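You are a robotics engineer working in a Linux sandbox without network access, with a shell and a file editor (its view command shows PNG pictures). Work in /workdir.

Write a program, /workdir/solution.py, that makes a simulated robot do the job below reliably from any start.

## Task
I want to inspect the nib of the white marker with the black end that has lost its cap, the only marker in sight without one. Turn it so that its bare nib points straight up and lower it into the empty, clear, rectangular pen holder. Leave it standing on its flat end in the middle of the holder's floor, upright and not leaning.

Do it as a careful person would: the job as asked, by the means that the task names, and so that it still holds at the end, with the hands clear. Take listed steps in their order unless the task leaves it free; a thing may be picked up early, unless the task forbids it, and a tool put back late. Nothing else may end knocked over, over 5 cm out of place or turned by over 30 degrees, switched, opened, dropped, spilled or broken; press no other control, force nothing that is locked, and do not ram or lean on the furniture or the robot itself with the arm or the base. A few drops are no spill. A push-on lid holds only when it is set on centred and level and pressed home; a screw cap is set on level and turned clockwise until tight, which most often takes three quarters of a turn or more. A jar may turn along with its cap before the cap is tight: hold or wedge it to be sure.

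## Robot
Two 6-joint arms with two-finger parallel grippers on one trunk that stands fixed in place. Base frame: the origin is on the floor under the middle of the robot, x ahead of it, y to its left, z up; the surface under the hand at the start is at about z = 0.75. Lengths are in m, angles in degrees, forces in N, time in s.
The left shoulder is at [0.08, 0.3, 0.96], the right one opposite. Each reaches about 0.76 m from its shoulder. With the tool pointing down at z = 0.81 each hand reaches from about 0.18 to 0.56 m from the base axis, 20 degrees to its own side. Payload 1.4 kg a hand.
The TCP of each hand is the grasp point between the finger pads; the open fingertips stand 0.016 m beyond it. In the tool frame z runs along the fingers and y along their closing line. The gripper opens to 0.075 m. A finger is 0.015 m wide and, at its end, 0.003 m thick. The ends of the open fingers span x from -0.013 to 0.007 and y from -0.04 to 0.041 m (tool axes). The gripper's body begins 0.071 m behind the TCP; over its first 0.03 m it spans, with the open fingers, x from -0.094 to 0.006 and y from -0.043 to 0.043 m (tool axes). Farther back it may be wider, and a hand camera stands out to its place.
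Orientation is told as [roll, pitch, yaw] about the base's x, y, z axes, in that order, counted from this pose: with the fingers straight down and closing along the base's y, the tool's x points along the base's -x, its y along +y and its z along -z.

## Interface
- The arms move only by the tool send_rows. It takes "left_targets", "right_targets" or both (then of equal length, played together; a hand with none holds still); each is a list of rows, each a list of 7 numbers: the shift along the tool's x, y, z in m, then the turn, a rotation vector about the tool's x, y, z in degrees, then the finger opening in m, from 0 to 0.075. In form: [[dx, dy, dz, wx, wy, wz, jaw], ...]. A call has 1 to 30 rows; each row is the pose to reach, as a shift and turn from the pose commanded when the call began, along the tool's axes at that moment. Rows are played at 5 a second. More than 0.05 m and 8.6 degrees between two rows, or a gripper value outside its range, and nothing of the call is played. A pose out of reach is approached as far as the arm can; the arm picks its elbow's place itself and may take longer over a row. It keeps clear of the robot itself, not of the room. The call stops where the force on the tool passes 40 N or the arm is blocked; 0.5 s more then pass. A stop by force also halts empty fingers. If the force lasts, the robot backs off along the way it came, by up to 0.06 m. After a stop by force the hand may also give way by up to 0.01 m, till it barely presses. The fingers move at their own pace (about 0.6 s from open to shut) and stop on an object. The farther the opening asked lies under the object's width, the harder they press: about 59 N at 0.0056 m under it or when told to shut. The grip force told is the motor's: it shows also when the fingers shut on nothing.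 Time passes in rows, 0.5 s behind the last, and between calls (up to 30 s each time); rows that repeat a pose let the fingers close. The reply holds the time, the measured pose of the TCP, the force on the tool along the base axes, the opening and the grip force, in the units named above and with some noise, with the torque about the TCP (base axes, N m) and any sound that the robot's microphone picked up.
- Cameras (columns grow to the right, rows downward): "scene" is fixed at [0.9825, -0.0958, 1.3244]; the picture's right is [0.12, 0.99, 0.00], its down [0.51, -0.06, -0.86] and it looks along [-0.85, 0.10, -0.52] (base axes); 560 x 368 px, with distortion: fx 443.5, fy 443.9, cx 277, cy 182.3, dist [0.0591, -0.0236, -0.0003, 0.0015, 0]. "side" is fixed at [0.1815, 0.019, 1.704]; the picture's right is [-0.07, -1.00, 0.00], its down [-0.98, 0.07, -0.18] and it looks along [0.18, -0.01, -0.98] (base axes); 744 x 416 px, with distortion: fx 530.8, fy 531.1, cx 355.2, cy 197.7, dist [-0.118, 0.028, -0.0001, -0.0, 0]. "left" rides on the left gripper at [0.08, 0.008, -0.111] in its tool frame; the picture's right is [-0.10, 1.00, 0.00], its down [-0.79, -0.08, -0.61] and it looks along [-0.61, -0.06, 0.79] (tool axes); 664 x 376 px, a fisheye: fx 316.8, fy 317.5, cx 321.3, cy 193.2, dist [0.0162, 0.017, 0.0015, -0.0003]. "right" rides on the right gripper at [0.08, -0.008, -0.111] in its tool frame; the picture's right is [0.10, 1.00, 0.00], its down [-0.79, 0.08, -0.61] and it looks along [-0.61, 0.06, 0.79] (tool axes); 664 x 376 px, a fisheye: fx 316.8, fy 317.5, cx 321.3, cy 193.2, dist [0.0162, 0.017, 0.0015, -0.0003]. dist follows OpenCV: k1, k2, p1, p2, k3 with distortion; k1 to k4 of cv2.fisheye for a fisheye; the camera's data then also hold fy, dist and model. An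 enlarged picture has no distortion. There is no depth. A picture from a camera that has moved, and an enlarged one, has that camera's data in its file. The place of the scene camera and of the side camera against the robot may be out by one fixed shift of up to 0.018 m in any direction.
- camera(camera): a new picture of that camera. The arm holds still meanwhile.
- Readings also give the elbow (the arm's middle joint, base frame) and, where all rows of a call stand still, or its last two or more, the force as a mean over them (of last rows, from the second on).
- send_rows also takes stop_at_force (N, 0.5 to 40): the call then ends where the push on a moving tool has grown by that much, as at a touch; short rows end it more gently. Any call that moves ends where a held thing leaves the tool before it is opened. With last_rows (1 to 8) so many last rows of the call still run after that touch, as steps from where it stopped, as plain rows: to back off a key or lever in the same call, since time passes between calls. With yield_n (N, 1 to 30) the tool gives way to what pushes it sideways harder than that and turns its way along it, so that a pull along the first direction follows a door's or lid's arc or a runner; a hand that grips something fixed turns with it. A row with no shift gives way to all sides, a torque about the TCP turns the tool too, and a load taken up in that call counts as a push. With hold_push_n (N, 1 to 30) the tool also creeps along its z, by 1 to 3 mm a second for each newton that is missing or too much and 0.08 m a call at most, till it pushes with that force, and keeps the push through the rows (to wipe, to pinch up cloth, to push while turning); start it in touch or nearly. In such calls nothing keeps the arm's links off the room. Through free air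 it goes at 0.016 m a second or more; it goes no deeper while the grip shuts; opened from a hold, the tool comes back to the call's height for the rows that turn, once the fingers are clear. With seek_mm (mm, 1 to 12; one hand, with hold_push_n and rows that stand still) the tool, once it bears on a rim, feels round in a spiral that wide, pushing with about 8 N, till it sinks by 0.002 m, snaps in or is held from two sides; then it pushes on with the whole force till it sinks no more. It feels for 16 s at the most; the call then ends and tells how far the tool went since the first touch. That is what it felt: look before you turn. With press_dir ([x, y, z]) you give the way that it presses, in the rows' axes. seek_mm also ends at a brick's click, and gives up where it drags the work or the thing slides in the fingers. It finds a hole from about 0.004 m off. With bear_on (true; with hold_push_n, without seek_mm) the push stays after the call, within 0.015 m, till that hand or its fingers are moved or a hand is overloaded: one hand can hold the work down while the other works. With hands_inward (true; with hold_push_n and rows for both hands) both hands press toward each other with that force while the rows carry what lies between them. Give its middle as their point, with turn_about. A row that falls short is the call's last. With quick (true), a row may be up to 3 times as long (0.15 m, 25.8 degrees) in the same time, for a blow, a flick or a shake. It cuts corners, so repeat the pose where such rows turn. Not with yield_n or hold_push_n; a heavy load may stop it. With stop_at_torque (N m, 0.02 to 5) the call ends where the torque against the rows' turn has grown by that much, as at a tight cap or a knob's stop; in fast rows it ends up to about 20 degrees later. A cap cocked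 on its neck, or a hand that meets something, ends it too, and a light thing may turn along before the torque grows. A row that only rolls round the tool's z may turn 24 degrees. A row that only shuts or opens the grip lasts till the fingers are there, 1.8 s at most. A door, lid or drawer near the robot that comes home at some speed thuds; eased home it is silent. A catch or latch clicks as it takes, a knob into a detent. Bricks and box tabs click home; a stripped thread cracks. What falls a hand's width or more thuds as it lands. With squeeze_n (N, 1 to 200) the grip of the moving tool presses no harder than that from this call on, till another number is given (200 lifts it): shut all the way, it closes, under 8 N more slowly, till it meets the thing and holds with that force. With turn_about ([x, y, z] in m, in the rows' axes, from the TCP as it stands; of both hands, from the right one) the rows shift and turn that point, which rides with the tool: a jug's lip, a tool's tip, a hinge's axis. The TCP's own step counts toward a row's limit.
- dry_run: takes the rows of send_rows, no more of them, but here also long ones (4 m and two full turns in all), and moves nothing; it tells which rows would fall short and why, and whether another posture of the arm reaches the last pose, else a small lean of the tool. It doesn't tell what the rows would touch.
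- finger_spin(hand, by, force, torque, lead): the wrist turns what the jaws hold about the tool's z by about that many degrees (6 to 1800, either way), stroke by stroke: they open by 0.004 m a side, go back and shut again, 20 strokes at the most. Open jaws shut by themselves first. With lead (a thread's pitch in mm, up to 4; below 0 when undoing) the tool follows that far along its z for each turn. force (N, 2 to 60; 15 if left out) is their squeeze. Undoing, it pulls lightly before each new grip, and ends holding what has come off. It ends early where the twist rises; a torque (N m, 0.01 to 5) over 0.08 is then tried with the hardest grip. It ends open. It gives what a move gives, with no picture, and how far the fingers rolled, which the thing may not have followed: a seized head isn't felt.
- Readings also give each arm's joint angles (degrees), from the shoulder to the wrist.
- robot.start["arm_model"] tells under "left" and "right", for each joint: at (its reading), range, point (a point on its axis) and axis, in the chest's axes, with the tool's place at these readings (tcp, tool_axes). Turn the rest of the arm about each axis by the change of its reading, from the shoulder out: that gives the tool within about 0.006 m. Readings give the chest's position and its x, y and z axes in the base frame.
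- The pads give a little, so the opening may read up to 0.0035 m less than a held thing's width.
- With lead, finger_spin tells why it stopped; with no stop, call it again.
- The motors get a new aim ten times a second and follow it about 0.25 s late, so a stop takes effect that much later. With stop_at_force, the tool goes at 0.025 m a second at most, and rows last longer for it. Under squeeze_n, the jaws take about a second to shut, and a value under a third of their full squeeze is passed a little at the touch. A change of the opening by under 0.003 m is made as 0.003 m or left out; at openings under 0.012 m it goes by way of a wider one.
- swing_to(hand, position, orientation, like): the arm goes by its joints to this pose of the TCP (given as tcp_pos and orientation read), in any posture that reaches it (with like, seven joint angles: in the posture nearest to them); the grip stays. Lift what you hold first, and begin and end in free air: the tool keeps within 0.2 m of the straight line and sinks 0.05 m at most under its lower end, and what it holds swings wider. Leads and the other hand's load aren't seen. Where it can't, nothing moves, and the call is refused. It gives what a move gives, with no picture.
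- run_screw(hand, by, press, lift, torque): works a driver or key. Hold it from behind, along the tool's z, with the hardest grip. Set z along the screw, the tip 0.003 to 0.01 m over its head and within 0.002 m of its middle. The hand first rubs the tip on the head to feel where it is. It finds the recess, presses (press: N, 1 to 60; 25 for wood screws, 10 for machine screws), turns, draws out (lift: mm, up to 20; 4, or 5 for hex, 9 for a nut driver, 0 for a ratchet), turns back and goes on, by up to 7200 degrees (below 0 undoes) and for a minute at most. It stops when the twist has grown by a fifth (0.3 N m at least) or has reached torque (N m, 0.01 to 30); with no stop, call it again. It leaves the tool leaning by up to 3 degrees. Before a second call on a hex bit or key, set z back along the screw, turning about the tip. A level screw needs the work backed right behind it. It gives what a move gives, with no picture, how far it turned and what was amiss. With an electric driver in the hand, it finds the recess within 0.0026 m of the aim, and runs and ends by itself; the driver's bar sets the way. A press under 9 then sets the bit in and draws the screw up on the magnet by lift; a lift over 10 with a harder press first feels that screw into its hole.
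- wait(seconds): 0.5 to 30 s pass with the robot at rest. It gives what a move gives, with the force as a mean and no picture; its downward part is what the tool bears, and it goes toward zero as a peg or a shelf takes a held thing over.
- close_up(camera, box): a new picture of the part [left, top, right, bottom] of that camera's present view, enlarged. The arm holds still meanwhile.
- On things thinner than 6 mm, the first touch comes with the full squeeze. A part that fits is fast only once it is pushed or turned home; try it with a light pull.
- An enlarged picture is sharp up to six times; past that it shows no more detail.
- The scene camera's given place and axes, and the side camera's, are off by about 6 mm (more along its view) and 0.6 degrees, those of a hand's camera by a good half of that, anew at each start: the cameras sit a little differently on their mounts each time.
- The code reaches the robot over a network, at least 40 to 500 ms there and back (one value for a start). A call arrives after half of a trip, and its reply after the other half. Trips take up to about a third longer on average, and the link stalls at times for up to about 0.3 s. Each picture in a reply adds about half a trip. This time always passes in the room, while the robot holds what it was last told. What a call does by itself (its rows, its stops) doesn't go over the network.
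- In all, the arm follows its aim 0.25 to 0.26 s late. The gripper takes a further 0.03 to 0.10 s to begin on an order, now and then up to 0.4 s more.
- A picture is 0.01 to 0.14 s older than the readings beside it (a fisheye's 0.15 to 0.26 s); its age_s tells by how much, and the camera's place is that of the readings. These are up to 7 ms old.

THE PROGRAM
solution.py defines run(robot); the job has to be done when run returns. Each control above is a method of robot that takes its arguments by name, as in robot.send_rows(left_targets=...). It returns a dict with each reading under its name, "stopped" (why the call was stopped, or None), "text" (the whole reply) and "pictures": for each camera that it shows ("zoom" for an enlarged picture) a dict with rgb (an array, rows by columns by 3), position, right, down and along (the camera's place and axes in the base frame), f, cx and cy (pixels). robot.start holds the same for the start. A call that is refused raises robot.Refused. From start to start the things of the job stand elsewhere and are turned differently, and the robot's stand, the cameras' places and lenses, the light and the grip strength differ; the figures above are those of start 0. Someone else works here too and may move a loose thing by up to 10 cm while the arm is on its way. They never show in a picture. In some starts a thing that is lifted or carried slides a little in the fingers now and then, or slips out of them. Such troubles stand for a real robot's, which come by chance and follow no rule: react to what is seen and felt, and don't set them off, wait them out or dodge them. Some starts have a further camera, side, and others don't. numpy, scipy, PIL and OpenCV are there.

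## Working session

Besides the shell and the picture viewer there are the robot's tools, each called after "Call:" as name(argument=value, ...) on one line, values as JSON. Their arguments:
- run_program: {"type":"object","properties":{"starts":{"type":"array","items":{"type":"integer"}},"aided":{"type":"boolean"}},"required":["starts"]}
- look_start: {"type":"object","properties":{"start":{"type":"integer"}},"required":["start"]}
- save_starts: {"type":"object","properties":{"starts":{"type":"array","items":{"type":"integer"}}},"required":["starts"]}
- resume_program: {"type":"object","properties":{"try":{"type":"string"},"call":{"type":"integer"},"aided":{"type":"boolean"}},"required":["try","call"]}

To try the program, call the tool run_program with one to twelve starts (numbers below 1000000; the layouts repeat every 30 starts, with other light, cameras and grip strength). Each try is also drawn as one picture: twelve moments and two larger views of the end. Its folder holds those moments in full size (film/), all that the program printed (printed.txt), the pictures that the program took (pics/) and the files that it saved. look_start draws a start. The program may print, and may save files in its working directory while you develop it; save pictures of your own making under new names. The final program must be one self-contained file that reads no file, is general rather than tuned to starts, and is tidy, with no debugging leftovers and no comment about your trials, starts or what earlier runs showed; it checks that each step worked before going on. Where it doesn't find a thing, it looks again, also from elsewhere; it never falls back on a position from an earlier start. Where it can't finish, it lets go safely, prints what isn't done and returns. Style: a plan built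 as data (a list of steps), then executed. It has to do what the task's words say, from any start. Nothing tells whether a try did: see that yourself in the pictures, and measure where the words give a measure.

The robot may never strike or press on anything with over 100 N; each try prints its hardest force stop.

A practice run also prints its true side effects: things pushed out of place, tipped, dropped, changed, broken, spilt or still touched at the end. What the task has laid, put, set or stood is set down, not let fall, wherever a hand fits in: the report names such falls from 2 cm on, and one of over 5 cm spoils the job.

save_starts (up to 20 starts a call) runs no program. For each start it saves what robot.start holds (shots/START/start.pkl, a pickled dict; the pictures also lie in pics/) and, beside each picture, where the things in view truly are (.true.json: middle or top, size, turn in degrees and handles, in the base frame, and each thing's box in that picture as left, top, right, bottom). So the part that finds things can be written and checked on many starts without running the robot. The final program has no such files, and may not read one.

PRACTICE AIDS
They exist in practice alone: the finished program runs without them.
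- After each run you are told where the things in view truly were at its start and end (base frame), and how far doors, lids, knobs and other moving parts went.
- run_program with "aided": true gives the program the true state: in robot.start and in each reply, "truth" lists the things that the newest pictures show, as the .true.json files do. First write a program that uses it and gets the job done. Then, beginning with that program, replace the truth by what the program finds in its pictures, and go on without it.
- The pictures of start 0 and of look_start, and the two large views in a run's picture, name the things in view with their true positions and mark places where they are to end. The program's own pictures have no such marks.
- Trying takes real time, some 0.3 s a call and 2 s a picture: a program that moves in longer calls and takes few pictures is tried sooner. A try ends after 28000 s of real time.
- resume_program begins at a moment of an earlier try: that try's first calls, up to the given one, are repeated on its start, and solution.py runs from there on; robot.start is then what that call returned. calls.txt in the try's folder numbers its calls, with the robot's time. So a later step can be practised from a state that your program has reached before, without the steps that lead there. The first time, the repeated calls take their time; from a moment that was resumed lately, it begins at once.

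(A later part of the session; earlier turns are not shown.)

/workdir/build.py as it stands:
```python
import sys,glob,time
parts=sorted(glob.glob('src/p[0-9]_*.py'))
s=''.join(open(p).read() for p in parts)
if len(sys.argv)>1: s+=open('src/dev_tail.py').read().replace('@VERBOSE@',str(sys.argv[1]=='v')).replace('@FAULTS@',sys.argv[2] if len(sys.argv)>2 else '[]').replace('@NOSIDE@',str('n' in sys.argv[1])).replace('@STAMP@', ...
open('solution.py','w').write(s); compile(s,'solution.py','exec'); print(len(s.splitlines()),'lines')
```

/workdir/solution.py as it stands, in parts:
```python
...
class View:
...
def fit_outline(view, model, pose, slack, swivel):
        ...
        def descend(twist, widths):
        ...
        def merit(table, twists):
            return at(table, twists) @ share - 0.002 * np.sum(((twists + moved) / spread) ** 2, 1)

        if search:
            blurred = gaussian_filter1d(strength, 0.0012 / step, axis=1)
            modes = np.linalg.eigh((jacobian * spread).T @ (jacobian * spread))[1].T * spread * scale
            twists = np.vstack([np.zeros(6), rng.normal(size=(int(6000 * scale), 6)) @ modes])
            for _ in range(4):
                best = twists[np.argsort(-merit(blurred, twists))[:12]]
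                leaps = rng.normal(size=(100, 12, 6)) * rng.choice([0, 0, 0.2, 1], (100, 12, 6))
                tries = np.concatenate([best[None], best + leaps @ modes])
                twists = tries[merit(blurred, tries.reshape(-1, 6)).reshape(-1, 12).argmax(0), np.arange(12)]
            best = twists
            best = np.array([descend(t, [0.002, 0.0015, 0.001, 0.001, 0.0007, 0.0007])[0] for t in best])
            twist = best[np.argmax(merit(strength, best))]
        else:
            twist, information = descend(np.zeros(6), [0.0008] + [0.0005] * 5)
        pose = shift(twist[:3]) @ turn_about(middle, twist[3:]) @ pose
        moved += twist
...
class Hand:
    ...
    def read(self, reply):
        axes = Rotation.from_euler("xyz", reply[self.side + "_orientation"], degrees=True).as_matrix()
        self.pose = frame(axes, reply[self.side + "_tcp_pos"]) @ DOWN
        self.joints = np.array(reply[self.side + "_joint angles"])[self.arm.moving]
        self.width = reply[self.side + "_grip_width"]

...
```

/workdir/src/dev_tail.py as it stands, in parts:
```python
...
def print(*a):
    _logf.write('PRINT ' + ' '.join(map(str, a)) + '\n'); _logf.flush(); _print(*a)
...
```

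```bash
cd /workdir && sed -n 460,900p solution.py
```

```text
    def __init__(self, start, side):
        model = start["arm_model"][side]
        chest = frame(orthonormal(start["chest axes"]), start["chest position"])
        self.moving = [i for i, axis in enumerate(model["axis"]) if np.linalg.norm(axis) > 0.5]
        self.rest = np.array(model["at"])[self.moving]
        self.low, self.high = np.array(model["range"])[self.moving].T
        self.points = place(chest, model["point"])[self.moving]
        self.axes = unit(np.array(model["axis"])[self.moving] @ chest[:3, :3].T)
        self.stretch = np.linalg.norm(np.diff(self.points[1:4], axis=0), axis=1).sum()
        self.tool = chest @ frame(orthonormal(model["tool_axes"]), model["tcp"])

    def forward(self, joints):
        """The tool's pose, and a point on each joint's axis with its direction."""
        pose, points, axes = np.eye(4), [], []
        for i, (point, axis) in enumerate(zip(self.points, self.axes)):
            pose = pose @ shift(point) @ turn(axis, joints[..., i] - self.rest[i]) @ shift(-point)
            points.append(pose[..., :3, :3] @ point + pose[..., :3, 3])
            axes.append(pose[..., :3, :3] @ axis)
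        return pose @ self.tool, np.stack(points, -2), np.stack(axes, -2)

    def solve(self, goals, seed=None):
        """Postures for tool poses, and the degrees each has to spare (negative: out of reach)."""
        joints = np.broadcast_to(self.rest if seed is None else seed, goals.shape[:-2] + (6,)).copy()
        for _ in range(22):
            tool, points, axes = self.forward(joints)
            miss = np.concatenate([(goals - tool)[..., :3, 3], 0.15 * rotvec(goals @ inverse(tool))], -1)
            jacobian = np.concatenate([np.cross(axes, tool[..., None, :3, 3] - points), 0.15 * axes], -1)
            normal = jacobian @ np.swapaxes(jacobian, -1, -2) + 1e-4 * np.eye(6)
            change = np.degrees(np.linalg.solve(normal, jacobian @ miss[..., None])[..., 0])
            change *= 25 / np.maximum(np.abs(change).max(-1, keepdims=True), 25)
            joints = np.clip(joints + change, self.low, self.high)
        slack = self.stretch - np.linalg.norm(points[..., 3, :] - points[..., 1, :], axis=-1)
        spare = np.minimum(np.minimum(joints - self.low, self.high - joints).min(-1) - JOINT_MARGIN, slack / 0.003 - 3)
        return joints, np.where(np.linalg.norm(miss, axis=-1) < 5e-4, spare, -90.0)

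    def balls(self, joints, opening, held=None):
        """Rows of x, y, z and radius, fingers first; held is the marker's pose in the tool frame."""
        tool, points, _ = self.forward(joints)
        finger = FINGER_BALLS + [0, opening / 2, 0, 0]
        local = np.vstack([np.stack([finger, finger * [1, -1, 1, 1]], 1).reshape(-1, 4), BODY_BALLS])
        if held is not None:
            spine = place(held, np.outer(np.linspace(0.008, 0.12, 7), Z))
            local = np.vstack([local, np.c_[spine, np.full(7, 0.011)]])
        centres = [local[:, :3] @ np.swapaxes(tool[..., :3, :3], -1, -2) + tool[..., None, :3, 3]]
        radii = list(local[:, 3])
        for a, b, share, radius in ((4, 4, 0, 0.04), (3, 3, 0, 0.055), (2, 3, 0.7, 0.045), (2, 3, 0.4, 0.045),
                                    (2, 2, 0, 0.065), (1, 2, 0.6, 0.045)):
            centres.append((1 - share) * points[..., a:a + 1, :] + share * points[..., b:b + 1, :])
            radii.append(radius)
        centres = np.concatenate(centres, -2)
        return np.concatenate([centres, np.broadcast_to(np.array(radii)[:, None], centres.shape[:-1] + (1,))], -1)


def gap_between(a, b):
    distance = np.linalg.norm(a[..., :, None, :3] - b[..., None, :, :3], axis=-1)
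    return (distance - a[..., :, None, 3] - b[..., None, :, 3]).min((-1, -2))


def gap_to_desk(balls):
    return (balls[..., 2] - balls[..., 3]).min(-1) - DESK


def gap_to_holder(balls, holder):
    half = np.r_[HOLDER_INSIDE + 0.004, HOLDER_HEIGHT / 2]
    outside = np.abs(place(inverse(holder), balls[..., :3]) - half[2] * Z) - half
    distance = np.linalg.norm(np.maximum(outside, 0), axis=-1) + np.minimum(outside.max(-1), 0)
    return (distance - balls[..., 3]).min(-1)


def gap_to_walls(tool, opening):
    """How far the fingers keep from the holder's thin walls while they shut; tool is in the holder's frame."""
    finger = np.vstack([FINGER_EDGES + y * Y for y in np.linspace(0.004, opening / 2, 4)])
    points = np.vstack([finger, finger * [1, -1, 1]]) @ np.swapaxes(tool[..., :3, :3], -1, -2) + tool[..., None, :3, 3]
    beside = np.abs((np.abs(points[..., :2]) - HOLDER_INSIDE - 0.002).max(-1))
    return np.hypot(beside, np.maximum(points[..., 2] - HOLDER_HEIGHT + 0.002, 0)).min(-1) - 0.002


def gap_to_trunk(balls):
    return balls[..., :len(BODY_BALLS) + 2 * len(FINGER_BALLS), 0].min(-1) - 0.17


# ------------------------------------------------------- cameras and hands

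Thing = namedtuple("Thing", "name outline guesses reverse")
MARKER = Thing("marker", marker_outline, marker_guesses, turn_about(MARKER_MIDDLE, np.pi * X))
HOLDER = Thing("pen holder", holder_outline, holder_guesses, turn(Z, 180))
MARKER_BASE = MARKER._replace(outline=lambda eye: marker_outline(eye, (-1, 0.075)))
ENOUGH_SUPPORT = 0.55


class Setback(Exception):
    """A step did not work out."""


def convincing(fit):
    return fit.seen.mean() > 0.4 and support(fit) >= ENOUGH_SUPPORT


def bare_nib(fit):
    """Whether the picture shows a neck and nib at one end and a black foot at the other."""
    return min(support(fit, low=0.104), support(fit, high=0.01)) >= ENOUGH_SUPPORT


class Camera:
    """A fixed camera, or a hand's, whose true place is then found from how it sees its own fingers."""

    def __init__(self, robot, name, hand=None):
        self.robot, self.name, self.hand = robot, name, hand
        self.first = View(robot.start["pictures"][name])
        self.mount = np.zeros(3)
        if hand:
            self.first_pose = hand.pose
            fit = fit_outline(self.first, finger_outline, hand.pose, 0.004, 0.4)
            if support(fit) > 0.7:
                self.mount = (place(hand.pose @ inverse(fit.pose), fit.middle) - fit.middle) @ self.first.axes
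            self.in_tool = inverse(hand.pose) @ frame(self.first.axes, self.first.eye)

    def picture(self):
        return View(self.robot.camera(camera=self.name)["pictures"][self.name], self.mount)

    def close_up(self, points, margin):
        """An enlarged view of these points and a margin round them, or None where they are out of sight."""
        if self.hand:
            points = place(self.first_pose @ inverse(self.hand.pose), points)
        shown = points[self.first.shows(points)]
        if len(shown) < 0.3 * len(points):
            return None
        pixels = self.first.project(shown)
        low, high, size = pixels.min(0), pixels.max(0), self.first.size
        border = margin * self.first.focal[0] / np.linalg.norm(shown.mean(0) - self.first.eye)
        side = np.minimum((high - low).max() + 2 * border, size)
        corner = np.clip((low + high - side) / 2, 0, size - side)
        box = [int(v) for v in (*corner, *(corner + side))]
        return View(self.robot.close_up(camera=self.name, box=box)["pictures"]["zoom"], self.mount)

    def track(self, thing, guess, doubt):
        """The thing's pose if it shows within about doubt of guess, else None."""
        view = self.close_up(place(guess, thing.outline(X).points), 0.008 + doubt)
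        fit = view and fit_widely(view, thing.outline, guess, doubt)
        return fit.pose if fit and convincing(fit) else None

    def search(self, thing):
        """The thing's pose if it shows anywhere on the desk, else None."""
        view = self.picture()
        fits = [fit_outline(view, thing.outline, guess, 0.008, 5) for guess in thing.guesses(view)]
        tried = []
        for rough in sorted(fits, key=support, reverse=True):
            if support(rough) < 0.6 * ENOUGH_SUPPORT or any(np.linalg.norm(rough.middle - t) < 0.025 for t in tried):
                continue
            tried.append(rough.middle)
            view = self.close_up(place(rough.pose, rough.outline.points), 0.025)
            if view:
                fit = max((fit_outline(view, thing.outline, pose, 0.008, 4)
                           for pose in (rough.pose, rough.pose @ thing.reverse)), key=support)
                if convincing(fit) and (thing is HOLDER or bare_nib(fit)):
                    return fit.pose
        return None

    def search_inside(self, holder):
        """The marker's pose in the holder's frame if it shows inside, resting on the floor, else None."""
        view = self.close_up(place(holder, HOLDER.outline().points), 0.035)
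        if view is None:
            return None
        view.maps *= WALL_DIMMING
        fits = (fit_outline(view, MARKER.outline, holder @ guess, 0.005, 4) for guess in inside_guesses())
        fit = max(fits, key=support)
        if support(fit) < 0.7 or not bare_nib(fit):
            return None
        foot, ray = fit.pose[:3, 3], fit.pose[:3, 3] - view.eye
        above_floor = place(inverse(holder), foot)[2] - HOLDER_FLOOR - 0.001
        return inverse(holder) @ shift(-ray * above_floor / (ray @ holder[:3, 2])) @ fit.pose


class Hand:
    """One arm's motion. pose is where it reads, aim where it was last sent, held the marker in its tool frame."""

    def __init__(self, robot, side):
        self.robot, self.side, self.arm = robot, side, Arm(robot.start, side)
        self.inward = 1 if side == "right" else -1
        self.read(robot.start)
        self.aim, self.jaw, self.held = self.pose, FULLY_OPEN, None
        self.camera = Camera(robot, side, self)

    def read(self, reply):
        axes = Rotation.from_euler("xyz", reply[self.side + "_orientation"], degrees=True).as_matrix()
        self.pose = frame(axes, reply[self.side + "_tcp_pos"]) @ DOWN
        self.joints = np.array(reply[self.side + "_joint angles"])[self.arm.moving]
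        self.width = reply[self.side + "_grip_width"]

    def balls(self):
        return self.arm.balls(self.joints, self.width, self.held)

    def gripping(self):
        return self.jaw == 0 and 0.003 < self.width < 2 * MARKER_RADIUS + 0.004

    def play(self, poses, **options):
        for first in range(0, len(poses), 30):
            part = np.array(poses[first:first + 30])
            rows = [[*step[:3, 3], *np.degrees(rotvec(step)), self.jaw] for step in inverse(self.aim) @ part]
            reply = self.robot.send_rows(**{self.side + "_targets": rows}, **options)
            self.read(reply)
            distance, angle = apart(self.pose, part[-1])
            arrived = not reply["stopped"] and distance < 0.035 and angle < 10
            self.aim = part[-1] if arrived else self.pose
            if self.held is not None and not self.gripping():
                raise Setback("the marker slipped out of the fingers")
            if not arrived:
                raise Setback(f"the {self.side} arm stopped short ({reply['stopped'] or 'out of reach'})")

    def glide(self, goal, stride=0.015):
        """Go straight toward goal, leading it by as much as the soft joints now trail."""
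        lead = inverse(self.pose) @ self.aim
        distance, angle = apart(lead, np.eye(4))
        end = goal @ blend(np.eye(4), lead, 1 / max(1, distance / 0.016, angle / 4))
        distance, angle = apart(self.aim, end)
        count = int(max(distance / stride, angle / (300 * stride))) + 1
        self.play([blend(self.aim, end, (i + 1) / count) for i in range(count)] + [end])

    def settle(self, goal, tolerance, stride=0.015, tries=5):
        for _ in range(tries):
            self.glide(goal, stride)
            distance, angle = apart(self.pose, goal)
            if distance < tolerance and angle < 500 * tolerance:
                break

    def nudge(self, by, stride):
        """Shift without drifting aside: where the joints reverse, their lag changes sides too."""
        start = self.aim
        if (self.aim - self.pose)[:3, 3] @ by < 0 and apart(self.aim, self.pose)[0] < 0.014:
            start = self.pose @ inverse(self.aim) @ self.pose
        count = int(np.linalg.norm(by) / stride) + 1
        self.play([shift(by * min(i + 1, count) / count) @ start for i in range(count + 1)])

    def sweep(self, postures):
        """Follow a fine series of postures, in rows as long as is gentle."""
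        tools = self.arm.forward(postures)[0]
        rows = [self.aim]
        for tool, following in zip(tools, tools[1:]):
            distance, angle = apart(rows[-1], following)
            if distance > 0.028 or angle > 6.5:
                rows.append(tool)
        self.play(rows[1:] + [tools[-1]] * 2)
        if apart(self.pose, self.aim)[0] > 0.02:
            self.aim = self.pose

    def open_to(self, opening):
        self.jaw, self.held = opening, None
        self.play([self.aim] * 2)

    def shut(self, marker):
        opening, self.jaw = self.jaw, 0.0
        self.play([self.aim] * 6, squeeze_n=SQUEEZE)
        if not self.gripping():
            self.open_to(opening)
            raise Setback(f"the {self.side} fingers did not close on the marker")
        self.held = inverse(self.pose) @ marker

    def put_down(self):
        """Sink till the marker bears on something, and let go of it."""
        for _ in range(30):
            before = self.pose[2, 3]
            self.nudge(-0.006 * Z, 0.004)
            if before - self.pose[2, 3] < 0.001 and self.pose[2, 3] - self.aim[2, 3] > 0.01:
                break
        self.open_to(NARROW_OPENING)
        self.nudge(0.06 * Z, 0.008)


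# ---------------------------------------------------------------- planning

PICK_OUTLOOK = shift([0.04, 0, -0.08])
STAND_OFF = shift(-0.08 * Z)
RAISED = shift(0.032 * Z)
HOVER = HOLDER_HEIGHT + 0.025
PARKED = np.array([0.0, 5.0, 85.0, 60.0, 90.0, 0.0])
SLANTS = (30, 52)
HANDY_HEIGHT = 0.042

GripStyle = namedtuple("GripStyle", "flip heights leans rolls")
HANDY_GRIPS = [GripStyle(0, (0.028, 0.046), (-5, 20), (-20, 20)), GripStyle(180, (0.028, 0.046), (-20, 3), (-20, 20))]
OTHER_GRIPS = [GripStyle(flip, (0.012, 0.095), (-35, 35), (-35, 35)) for flip in (0, 180)]


def lower_grip(height, lean, roll, flip):
    """The tool in the lying marker's frame, from above, its fingertips just clear of the desk."""
    depth = 0.005 - 0.0065 * np.abs(np.sin(np.radians(lean))) - 0.012 * np.abs(np.sin(np.radians(roll)))
    return turn(Z, roll) @ shift(vector(-depth, 0, height)) @ turn(Y, -90 - lean) @ turn(Z, flip) @ shift(-0.016 * Z)


def upper_grip(slant):
    """The tool in the marker's frame, on the barrel's upper end, slanting so that its camera sees the barrel."""
    return shift([-0.004, 0, 0.099]) @ turn(Y, -slant) @ DOWN


def optimise(rate, *ranges):
    """Random search. rate gives margins (1: ample, below 0: impossible) and a cost; None if nothing is possible."""
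    rng = np.random.default_rng(0)
    low, high = np.array(ranges, float).T
    samples = rng.uniform(low, high, (40 * len(ranges) ** 2, len(ranges)))
    for spread in (0.15, 0.07, 0.03, 0.0):
        margins, cost = rate(*samples.T)
        margin = np.minimum(np.min(margins, 0), 1)
        order = np.argsort(-np.where(margin > 0, 10 + margin - cost, margin))
        best, possible = samples[order[0]], margin[order[0]] > 0
        samples = np.repeat(samples[order[:8]], 6 * len(ranges), 0)
        samples[1:] = np.clip(samples[1:] + rng.normal(size=samples[1:].shape) * (high - low) * spread, low, high)
    return best if possible else None


def plan_pick(hand, marker, holder, style):
    """A grip on the lying marker, in its frame."""
    def rate(height, lean, roll):
        tool = marker @ lower_grip(height, lean, roll, style.flip)
        margins = []
        for pose in (tool, tool @ PICK_OUTLOOK):
            joints, spare = hand.arm.solve(pose)
            balls = hand.arm.balls(joints, APPROACH_OPENING)
            margins += [spare / 8, (gap_to_holder(balls, holder) - 0.008) / 0.02,
                        (gap_to_desk(balls[:, 2 * len(FINGER_BALLS):]) - 0.015) / 0.01]
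        return margins, np.abs(lean) / 40 + np.abs(roll) / 30 + np.abs(height - HANDY_HEIGHT) / 0.03

    best = optimise(rate, style.heights, style.leans, style.rolls)
    return None if best is None else lower_grip(*best, style.flip)


def plan_take_out(hand, holder, relative):
    """The marker's pose in the holder, spun to suit the hand, and a grip by which it can then be laid down."""
    def poses(spin, height, lean, flip):
        return relative @ turn(Z, spin), lower_grip(height, lean, 0, 180 * (flip > 0)) @ shift(0.002 * Z)

    def rate(spin, height, lean, flip):
        tool = np.matmul(*poses(spin, height, lean, flip))
        margins = [(gap_to_walls(tool, NARROW_OPENING) + 0.002) / 0.009]
        for pose in (holder @ tool, RAISED @ holder @ tool @ STAND_OFF, shift(HOVER * Z) @ holder @ tool):
            joints, spare = hand.arm.solve(pose)
            body = hand.arm.balls(joints, NARROW_OPENING)[:, 2 * len(FINGER_BALLS):]
            margins += [spare / 6, (np.minimum(gap_to_holder(body, holder), gap_to_desk(body)) - 0.005) / 0.01]
        return margins, np.abs(height - 0.095) / 0.1

    best = optimise(rate, (-180, 180), (0.06, 0.111), (-10, 38), (-1, 1))
    return None if best is None else poses(*best)


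def plan_put(hand, home, holder):
    """A tool pose with the held marker just over the desk near home: lying if the grip allows it, else standing."""
    fingers = hand.held[2, :3]
    rest = lying((0, 0), 0) @ turn(Z, -heading(-fingers)) if abs(fingers[2]) < 0.65 else shift(DESK * Z)

    def marker(x, y, veer):
        spot = place(home, MARKER_MIDDLE) * [1, 1, 0] + vector(x, y, 0.025)
        return shift(spot) @ turn(Z, heading(home[:3, 2]) + veer) @ rest

    def rate(x, y, veer):
        joints, spare = hand.arm.solve(marker(x, y, veer) @ inverse(hand.held))
        gap = gap_to_holder(hand.arm.balls(joints, FULLY_OPEN, hand.held), holder)
        return [spare / 8, (gap - 0.015) / 0.04], np.hypot(x, y) / 0.2 + np.abs(veer) / 200

    best = optimise(rate, (-0.03, 0.05), (-0.12, 0.12), (-180, 180))
    return None if best is None else marker(*best) @ inverse(hand.held)


def plan_stand(hand, holder, slants):
    """The slant of the upper grip and the way the hand faces while it lowers the marker."""
    def rate(slant, facing):
        margins = []
        for height in (HOLDER_FLOOR, HOVER):
            tool = shift(place(holder, height * Z)) @ turn(Z, facing) @ upper_grip(slant)
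            margins.append(hand.arm.solve(tool)[1] / 8)
        skew = np.abs(np.sin(np.radians(2 * (facing - heading(holder[:3, 0])))))
        return margins, np.abs(slant - 36) / 60 + 0.1 * skew + np.abs(facing - 25 * hand.inward) / 150

    return optimise(rate, slants, (-75, 75))


def plan_hand_over(giver, taker, grip, holder):
    """The giver's tool pose, and the marker's pose spun to suit the taker."""
    def poses(x, y, z, roll, pitch, giver_spin, taker_spin):
        marker = shift(vector(x, y, z)) @ turn(X, roll) @ turn(Y, pitch) @ shift(-MARKER_MIDDLE)
        return marker @ turn(Z, giver_spin) @ inverse(giver.held), marker @ turn(Z, taker_spin)

    def rate(x, y, z, roll, pitch, *spins):
        tool, marker = poses(x, y, z, roll, pitch, *spins)
        margins, bulk = [], []
        for hand, pose in ((giver, tool), (taker, marker @ grip)):
            joints, spare = hand.arm.solve(pose)
            bulk.append(hand.arm.balls(joints, 0.04))
            margins += [spare / 8, hand.arm.solve(pose @ STAND_OFF, joints)[1] / 4,
                        (gap_to_desk(bulk[-1]) - 0.035) / 0.02, (gap_to_holder(bulk[-1], holder) - 0.035) / 0.02]
        margins.append((gap_between(*bulk) - 0.012) / 0.02)
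        return margins, (z - 0.85) / 0.3 + np.hypot(roll, pitch) / 200 + np.abs(x - 0.48) / 0.4

    best = optimise(rate, (0.4, 0.53), (-0.16, 0.16), (0.85, 0.97), (-50, 50), (-50, 50), (-180, 180), (-110, 110))
    return None if best is None else poses(*best)


def plan_view(hand, target, facing, holder, others):
    """A posture from which the hand's camera looks down on target, facing about this way."""
    def pose(veer, dip, distance, nod, roll):
        level = frame(np.array([Y, Z, X]).T)
        sight = shift(target) @ turn(Z, facing + veer) @ turn(Y, dip) @ shift(vector(-distance, 0, 0)) @ level
        return sight @ turn(Z, roll) @ turn(X, -nod) @ inverse(hand.camera.in_tool)

    def rate(veer, dip, distance, nod, roll):
        joints, spare = hand.arm.solve(pose(veer, dip, distance, nod, roll))
        balls = hand.arm.balls(joints, FULLY_OPEN, hand.held)
        gaps = np.minimum(np.minimum(gap_to_desk(balls), gap_to_holder(balls, holder)), gap_between(balls, others))
        cost = (veer / 50) ** 2 + (dip / 80) ** 2 + distance / 0.4 + (roll / 100) ** 2
        return [spare / 4, (gaps - 0.04) / 0.015], cost

    best = optimise(rate, (-60, 60), (22, 65), (0.2, 0.42), (6, 18), (-30, 30))
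    return None if best is None else hand.arm.solve(pose(*best))[0]


def plan_route(hand, goal, holder, others):
    """A fine series of postures to goal that keeps clear of desk, holder, trunk and other arm."""
    start = hand.arm.solve(hand.aim, hand.joints)[0]
    rng = np.random.default_rng(0)

    def curves(bends, count):
        t = np.linspace(0, 1, count)[:, None]
        bulge = 3 * t * (1 - t) * ((1 - t) * bends[:, None, 0] + t * bends[:, None, 1])
        return np.clip(start + t * (goal - start) + bulge, hand.arm.low + 6, hand.arm.high - 6)

    bends, count = np.zeros((1, 2, 6)), 25
    for spread in (0, 20, 20, 10, 5):
        bends = np.concatenate([bends, bends[:1] + rng.normal(size=(80 * (spread > 0), 2, 6)) * spread])
        paths = curves(bends, count)
        balls = hand.arm.balls(paths, max(hand.jaw, hand.width), hand.held)
        gaps = np.stack([gap_to_desk(balls), gap_to_holder(balls, holder), gap_to_holder(balls, RAISED @ holder),
                         gap_to_trunk(balls), gap_between(balls, others)], -1)
        ramp = np.linspace(0, 0.08, count)[:, None]
        wanted = np.minimum(0.045, np.minimum(gaps[:, :1] + ramp, gaps[:, -1:] + ramp[::-1]))
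        lack = np.maximum(wanted - gaps, 0).max((1, 2))
        best = np.argmin(lack + 2e-5 * np.abs(np.diff(paths, axis=1)).sum((1, 2)))
        bends = bends[best:best + 1]
        if lack[best] < 0.004:
            break
    if lack[best] > 0.02:
        raise Setback(f"no clear way for the {hand.side} arm")
    return curves(bends, 300)[0]
```

```bash
cd /workdir && sed -n 900,1348p solution.py
```

```text
    return curves(bends, 300)[0]


# ------------------------------------------------------------------- steps

WELL_PLACED = (0.007, 3)
NOWHERE = shift(-Z)


class Job:
    """What is known so far, and the moves and looks that the steps share.

    The picker fetches the marker and later watches; the setter stands it in the holder. marker and grip tell
    what a hand is about to grasp and how, home where the marker first lay, relative its pose in the holder's
    frame, and holder_in the holder's pose as each watching camera sees it.
    """

    def __init__(self, robot):
        self.robot = robot
        self.hands = self.picker, self.setter = Hand(robot, "left"), Hand(robot, "right")
        self.fixed = [Camera(robot, name) for name in ("side", "scene") if name in robot.start["pictures"]]
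        self.holder = NOWHERE
        self.marker = self.home = self.grip = self.relative = None
        self.holder_in = {}
        self.inside = self.released = False

    def other(self, hand):
        return self.hands[hand is self.hands[0]]

    def take_stock(self):
        """Let things come to rest, and feel which hand still has the marker."""
        reply = self.robot.wait(seconds=1.5)
        for hand in self.hands:
            hand.read(reply)
            if not hand.gripping():
                hand.held = None

    def travel(self, hand, joints):
        hand.sweep(plan_route(hand, joints, self.holder, self.other(hand).balls()))

    def reach(self, hand, pose):
        joints, spare = hand.arm.solve(pose)
        if spare < -3:
            raise Setback(f"the {hand.side} arm cannot reach")
        self.travel(hand, joints)

    def park(self, hand):
        if np.abs(hand.joints - PARKED).max() > 3:
            self.travel(hand, PARKED)

    def rise(self, hand):
        """Go straight up till the hand and its load are clear of desk and holder."""
        for _ in range(4):
            if min(gap_to_desk(hand.balls()), gap_to_holder(hand.balls(), self.holder)) < 0.03:
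                hand.nudge(0.04 * Z, 0.007)

    def put_aside(self, hand):
        pose = plan_put(hand, self.home, self.holder)
        if pose is not None:
            self.reach(hand, pose)
        hand.put_down()

    def cameras(self):
        """Every camera as it stands, then again with the free hands out of the way or over parts of the desk."""
        free = [hand for hand in self.hands if hand.held is None]
        yield from self.fixed + [hand.camera for hand in free]
        for hand in free:
            self.park(hand)
        yield from self.fixed
        for spot, hand in product(((0.48, 0.1), (0.48, -0.15), (0.5, 0.35), (0.5, -0.38)), free):
            facing = heading(np.array(spot) - hand.arm.points[0, :2])
            joints = plan_view(hand, (*spot, DESK + 0.1), facing, self.holder, self.other(hand).balls())
            if joints is not None:
                self.travel(hand, joints)
                yield hand.camera
                self.park(hand)

    def find(self, thing):
        for camera in self.cameras():
            pose = camera.search(thing)
            if pose is not None:
                return pose
        raise Setback(f"the {thing.name} is nowhere to be seen")

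    def follow_holder(self, *nearby):
        """See where the holder stands now; hidden from all cameras, it is taken to have stayed."""
        cameras = [*nearby, *self.fixed[::-1]]
        tracked = (camera.track(HOLDER, self.holder, 0.04) for camera in cameras)
        found = (camera.search(HOLDER) for camera in self.fixed)
        self.holder = levelled(next((pose for pose in chain(tracked, found) if pose is not None), self.holder))

    def watch(self, hand, facing, others):
        """Turn the hand's camera on the holder, and note where each camera that looks from the side sees it."""
        joints = plan_view(hand, place(self.holder, 0.075 * Z), facing, self.holder, others)
        if joints is None:
            raise Setback("there is no room to watch the pen holder")
        self.travel(hand, joints)
        slanting = [camera for camera in self.fixed if angle_between(camera.first.eye - self.holder[:3, 3], Z) > 30]
        for camera in [hand.camera, *slanting]:
            seen = camera.track(HOLDER, self.holder, 0.06 if camera.hand else 0.04)
            if seen is not None:
                self.holder_in[camera] = seen
        if hand.camera not in self.holder_in:
            raise Setback("the pen holder is not where it was")

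    def close_in(self, hand):
        """Steer the open fingers onto the marker, looking again at each stage, and shut them."""
        marker, other = self.marker, self.other(hand)
        for doubt, back in ((0.05, 0.04), (0.015, 0.015), (0.01, 0), (0.008, 0), (0.008, 0), (0.008, 0)):
            seen = hand.camera.track(MARKER, marker, doubt)
            if seen is None:
                raise Setback(f"the marker is not where the {hand.side} hand expected it")
            marker = along_axis(marker, seen[:3, 3], seen[:3, 2])
            miss = inverse(hand.pose) @ marker @ self.grip
            if np.all(np.abs(miss[:3, 3]) < (0.003, 0.004, 0.0025)) and apart(miss, np.eye(4))[1] < 5:
                hand.shut(marker)
                return
            balls = hand.arm.balls(hand.arm.solve(marker @ self.grip, hand.joints)[0], hand.jaw)
            to_other = gap_between(balls, other.arm.balls(other.joints, other.width))
            if min(gap_to_holder(balls, self.holder), gap_to_desk(balls), to_other + 0.01) < -0.008:
                raise Setback("there is no room for the fingers where the marker seems to be")
            hand.settle(marker @ self.grip @ shift(-back * Z), 0.002 + back / 10, 0.006 + back / 4, tries=3)
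        raise Setback(f"the {hand.side} hand could not be steered onto the marker")

    def check_grip(self, hand):
        """See how the marker sits in the fingers now; it may have slid or swivelled between them."""
        for swivel in (0, -14, 14, -28, 28):
            guess = hand.pose @ turn(Y, swivel) @ hand.held
            seen = hand.camera.track(MARKER, guess, 0.02)
            if seen is not None:
                hand.held = inverse(hand.pose) @ along_axis(guess, seen[:3, 3], seen[:3, 2])
                return
        raise Setback(f"the marker does not show in the {hand.side} hand")

    def offer(self, giver, grip):
        """Hold the marker out where the other hand can take it with this grip, if there is such a place."""
        meeting = plan_hand_over(giver, self.other(giver), grip, self.holder)
        if meeting is not None:
            self.reach(giver, meeting[0])
            self.marker, self.grip = meeting[1], grip
        return meeting is not None

    def hover(self):
        """The pose over the holder, in its frame, from which the setter can lower the marker as it holds it now."""
        grip = inverse(self.setter.held)
        stand = plan_stand(self.setter, self.holder, [angle_between(grip[:3, 2], -Z)] * 2)
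        if stand is None or grip[2, 3] < HOLDER_HEIGHT - 0.014:
            return None
        return shift(HOVER * Z) @ turn(Z, stand[1] - heading(self.holder[:3, 0]))

    def sighting(self, camera, doubt):
        """The marker's foot and lean in the holder's frame, or None unless the camera shows both things."""
        own = camera not in self.holder_in
        thing = MARKER if own or self.setter.held is None else MARKER_BASE
        holder = self.setter.pose @ self.setter.held @ inverse(self.relative) if own else self.holder_in[camera]
        points = np.vstack([HOLDER.outline().points, place(self.relative, thing.outline(X).points)])
        view = camera.close_up(place(holder, points), 0.006 + doubt)
        if view is None:
            return None
        holder_fit = fit_widely(view, HOLDER.outline, holder, doubt if own else 0.008)
        if self.relative[2, 3] < HOLDER_HEIGHT / 2:
            view.maps *= WALL_DIMMING
        marker_fit = fit_widely(view, thing.outline, (holder if own else holder_fit.pose) @ self.relative,
                                0.008 if own else doubt)
        if not (convincing(holder_fit) and convincing(marker_fit)):
            return None
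        return against(marker_fit, holder_fit, view.eye)

    def sight(self, doubt):
        """Measure the marker against the holder with every camera that shows both."""
        cameras = [*self.holder_in] + [self.setter.camera] * (self.setter.held is not None)
        estimates = [s for s in (self.sighting(camera, doubt) for camera in cameras) if s]
        if not estimates:
            raise Setback("no camera shows the marker with the pen holder")
        expected = np.r_[self.relative[:3, 3], self.relative[:2, 2]], np.diag([doubt / 2] * 3 + [5 * doubt] * 2) ** 2
        *foot, lean_x, lean_y = fuse(estimates + [expected])
        self.relative = along_axis(self.relative, foot, [lean_x, lean_y, np.sqrt(1 - lean_x ** 2 - lean_y ** 2)])

    def lined_up(self, offset, lean):
        """Whether the marker's foot is this near to the holder's axis, and it leans no more than this."""
        return np.linalg.norm(self.relative[:2, 3]) < offset and angle_between(self.relative[:3, 2], Z) < lean

    def stand_at(self, height, tolerance):
        """Bring the marker upright onto the holder's axis, its foot at this height over the desk."""
        hand = self.setter
        axes = turn(Z, heading(self.holder[:3, 0]))
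        holder = shift((hand.pose @ hand.held - axes @ self.relative)[:3, 3]) @ axes
        held = inverse(hand.pose) @ holder @ self.relative
        hand.settle(holder @ along_axis(self.relative, height * Z, Z) @ inverse(held), tolerance, 0.01)
        self.relative = inverse(holder) @ hand.pose @ held


def make_room(job):
    for hand in sorted(job.hands, key=lambda hand: hand.held is not None):
        if hand.held is None:
            if hand.jaw == 0 and hand.width > 0.002:
                hand.open_to(NARROW_OPENING)
            if gap_between(hand.balls(), job.other(hand).balls()) < 0.02:
                hand.glide(hand.pose @ STAND_OFF)
        job.rise(hand)
    for hand in job.hands:
        if hand.held is None:
            hand.jaw = FULLY_OPEN
            job.park(hand)


def look_into_holder(job):
    """Once the marker has been over the holder and neither hand has it, it may be inside."""
    job.inside = False
    if job.relative is None or any(hand.held is not None for hand in job.hands):
        return
    job.follow_holder()
    job.holder_in = {}
    for hand, facing in ((job.picker, 65), (job.setter, 25)):
        job.watch(hand, facing * hand.inward, job.other(hand).balls())
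    for camera, holder in job.holder_in.items():
        relative = camera.search_inside(holder)
        if relative is not None:
            job.relative = relative
            for doubt in (0.02, 0.008):
                job.sight(doubt)
            job.inside = np.all(np.abs(job.relative[:3, 3]) < (*HOLDER_INSIDE - 0.003, 0.015))
            break
    for hand in job.hands:
        job.park(hand)


def choose_grip_inside(job):
    options = {hand: plan_take_out(hand, job.holder, job.relative) for hand in job.hands}
    gaps = {hand: gap_to_walls(np.matmul(*poses), NARROW_OPENING) for hand, poses in options.items() if poses}
    if not gaps:
        raise Setback("the fingers do not fit where the marker leans")
    job.picker = max(gaps, key=gaps.get)
    job.setter, (job.relative, job.grip) = job.other(job.picker), options[job.picker]


def take_out(job):
    hand, grip = job.picker, job.relative @ job.grip
    hand.jaw, job.released = NARROW_OPENING, False
    job.reach(hand, RAISED @ job.holder @ grip @ STAND_OFF)
    holder = hand.camera.track(HOLDER, job.holder, 0.05)
    if holder is None:
        raise Setback("the pen holder is not where it was")
    for back in (0.035, 0.015, 0):
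        hand.settle(holder @ grip @ shift(-back * Z), 0.0015 + back / 10, 0.005 + back / 4, tries=3)
    hand.shut(holder @ job.relative)
    hand.nudge(HOVER * Z, 0.006)


def find_holder(job):
    job.holder = levelled(job.find(HOLDER))


def find_marker(job):
    marker = job.find(MARKER)
    job.marker = lying(place(marker, MARKER_MIDDLE), heading(marker[:3, 2]))
    if job.home is None:
        job.home = job.marker


def choose_grip(job):
    """Best is the hand on the marker's side, near the flat end; any other grip serves to lay it down afresh."""
    hands = job.hands if job.marker[1, 3] > job.holder[1, 3] else job.hands[::-1]
    able = [hand for hand in hands if plan_stand(job.other(hand), job.holder, SLANTS) is not None]
    if not able:
        raise Setback("the pen holder is out of reach")
    for hand, style in chain(product(able, HANDY_GRIPS), product(hands, OTHER_GRIPS)):
        job.grip = plan_pick(hand, job.marker, job.holder, style)
        if job.grip is not None:
            job.picker, job.setter = hand, job.other(hand)
            return
    raise Setback("neither hand can get at the marker")


def pick_up(job):
    hand = job.picker
    hand.jaw = APPROACH_OPENING
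    job.reach(hand, job.marker @ job.grip @ PICK_OUTLOOK)
    job.follow_holder(hand.camera)
    job.close_in(hand)
    hand.nudge(0.045 * Z, 0.01)


def turn_upright(job):
    job.check_grip(job.picker)
    job.follow_holder()
    job.park(job.setter)
    stand = plan_stand(job.setter, job.holder, SLANTS)
    if stand is None or not job.offer(job.picker, upper_grip(stand[0])):
        job.put_aside(job.picker)
        raise Setback("the hands cannot meet with this grip, so the marker was laid down again")


def offer_back(job):
    job.check_grip(job.setter)
    if not job.offer(job.setter, lower_grip(HANDY_HEIGHT, lean=0, roll=180, flip=0)):
        raise Setback("the hands cannot meet with this grip")


def hand_over(job):
    giver, taker = sorted(job.hands, key=lambda hand: hand.held is None)
    job.check_grip(giver)
    job.follow_holder()
    marker = giver.pose @ giver.held
    job.marker = along_axis(job.marker, marker[:3, 3], marker[:3, 2])
    taker.jaw = APPROACH_OPENING
    job.reach(taker, job.marker @ job.grip @ STAND_OFF)
    job.close_in(taker)
    giver.open_to(APPROACH_OPENING)
    giver.glide(giver.pose @ STAND_OFF)
    giver.jaw = FULLY_OPEN
    job.park(giver)


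def carry_over(job):
    hand = job.setter
    job.check_grip(hand)
    job.follow_holder()
    hover = job.hover()
    if hover is None:
        raise Setback("the marker cannot be lowered as it sits in the fingers")
    job.relative = hover
    job.reach(hand, job.holder @ hover @ inverse(hand.held))


def watch_holder(job):
    watcher, setter = job.picker, job.setter
    path = shift(np.outer([0, HOLDER_FLOOR - HOVER], Z)) @ setter.pose
    bulk = setter.arm.balls(setter.arm.solve(path, setter.joints)[0], NARROW_OPENING).reshape(-1, 4)
    job.holder_in = {}
    job.watch(watcher, heading(setter.pose[:3, 2]) + 90 * watcher.inward, bulk)
    job.sight(0.04)


def lower(job):
    for height, offset, lean in ((HOVER, 0.005, 3), (0.08, 0.005, 3), (0.04, 0.004, 2), (0.016, 0.0025, 1.5)):
        for _ in range(6):
            job.stand_at(height, offset * 0.6)
            job.sight(0.01)
            if job.lined_up(offset, lean):
                break
        else:
            raise Setback("the marker could not be lined up with the pen holder")


def set_down(job):
    hand = job.setter
    for _ in range(5):
        before = hand.pose
        hand.nudge((HOLDER_FLOOR - 0.0007 - job.relative[2, 3]) * Z, 0.003)
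        job.relative = shift((hand.pose - before)[:3, 3] @ job.holder[:3, :3]) @ job.relative
        job.sight(0.008)
        if not job.lined_up(0.005, 2.5):
            raise Setback("the marker came down off the middle or leaning")
        if job.relative[2, 3] < HOLDER_FLOOR + 0.001:
            return
    raise Setback("the marker does not reach the holder's floor")


def let_go(job):
    hand = job.setter
    for opening in (0.021, NARROW_OPENING):
        hand.open_to(opening)
    job.released = True
    hand.nudge(0.07 * Z, 0.006)
    job.park(hand)


def inspect(job):
    job.sight(0.008)
    if not job.lined_up(*WELL_PLACED):
        raise Setback("the marker is off the middle or leaning")


def withdraw(job):
    job.park(job.picker)


def put_marker_aside(job):
    for hand in job.hands:
        if hand.held is not None:
            job.put_aside(hand)


# -------------------------------------------------------------------- plan

Step = namedtuple("Step", "goal action tries", defaults=[4])
MAKE_ROOM = Step("take the hands back", make_room)
PUT_ASIDE = Step("lay the marker on the desk", put_marker_aside)
REGROUP = [MAKE_ROOM, Step("look into the pen holder", look_into_holder)]
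TAKE_OUT = [Step("choose a grip on the marker in the pen holder", choose_grip_inside, tries=2),
            Step("take it out", take_out),
            PUT_ASIDE,
            MAKE_ROOM]
FETCH = [Step("find the pen holder", find_holder, tries=2),
         Step("find the marker without a cap", find_marker, tries=2),
         Step("choose a hand and a grip", choose_grip, tries=2),
         Step("pick the marker up", pick_up, tries=6)]
TURN = [Step("turn it nib up", turn_upright),
        Step("take it by its upper end", hand_over)]
HAND_BACK = [Step("offer it back for a new grip", offer_back),
             Step("take it by its lower end", hand_over)]
STAND = [Step("carry it over the pen holder", carry_over),
         Step("watch from the side", watch_holder),
         Step("lower it into the pen holder", lower),
         Step("stand it on the holder's floor", set_down),
         Step("let go", let_go),
         Step("see that it stands upright in the middle", inspect),
         Step("move the hands clear", withdraw)]
GIVE_UP = [MAKE_ROOM, PUT_ASIDE, MAKE_ROOM]


def build_plan(job):
    """The steps that remain, by where the marker is."""
    if job.setter.held is not None:
        return STAND if job.hover() is not None else HAND_BACK + TURN + STAND
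    if job.picker.held is not None:
        return TURN + STAND
    if not job.inside:
        return FETCH + TURN + STAND
    if job.released and job.lined_up(*WELL_PLACED):
        return []
    return TAKE_OUT + FETCH + TURN + STAND


def execute(job, plan):
    """Carry out the steps in order, and return the one that fails, if any."""
    for step in plan:
        try:
            step.action(job)
        except (Setback, job.robot.Refused) as trouble:
            print(f"Could not {step.goal}: {trouble}.")
            job.take_stock()
            return step
    return None


def run(robot):
    job, failures = Job(robot), []
    failed = execute(job, build_plan(job))
    while failed:
        failures.append(failed)
        if failures.count(failed) >= failed.tries:
            for step in GIVE_UP:
                execute(job, [step])
            print("Not done: the marker does not stand nib up in the middle of the pen holder.")
            return
        failed = execute(job, REGROUP) or execute(job, build_plan(job))
    print("The marker stands nib up in the middle of the pen holder.")
```

```bash
cd /workdir && python3 - <<'E'
import glob
for f in glob.glob('src/p*.py'):
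    s=open(f).read()
    old="""            best = twists
            best = np.array([descend(t, [0.002, 0.0015, 0.001, 0.001, 0.0007, 0.0007])[0] for t in best])
"""
    new="""            best = np.array([descend(t, [0.002, 0.0015, 0.001, 0.001, 0.0007, 0.0007])[0] for t in twists])
"""
    if old in s:
        open(f,'w').write(s.replace(old,new)); print('edited',f)
E
python3 build.py && awk 'length>120' solution.py | wc -l && python3 -c "import solution" && md5sum solution.py && cp solution.py final_a.py
```

```text
edited src/p2_vision.py
1347 lines
0
157b4403a92fdfdd5029b372d86f759f  solution.py
```

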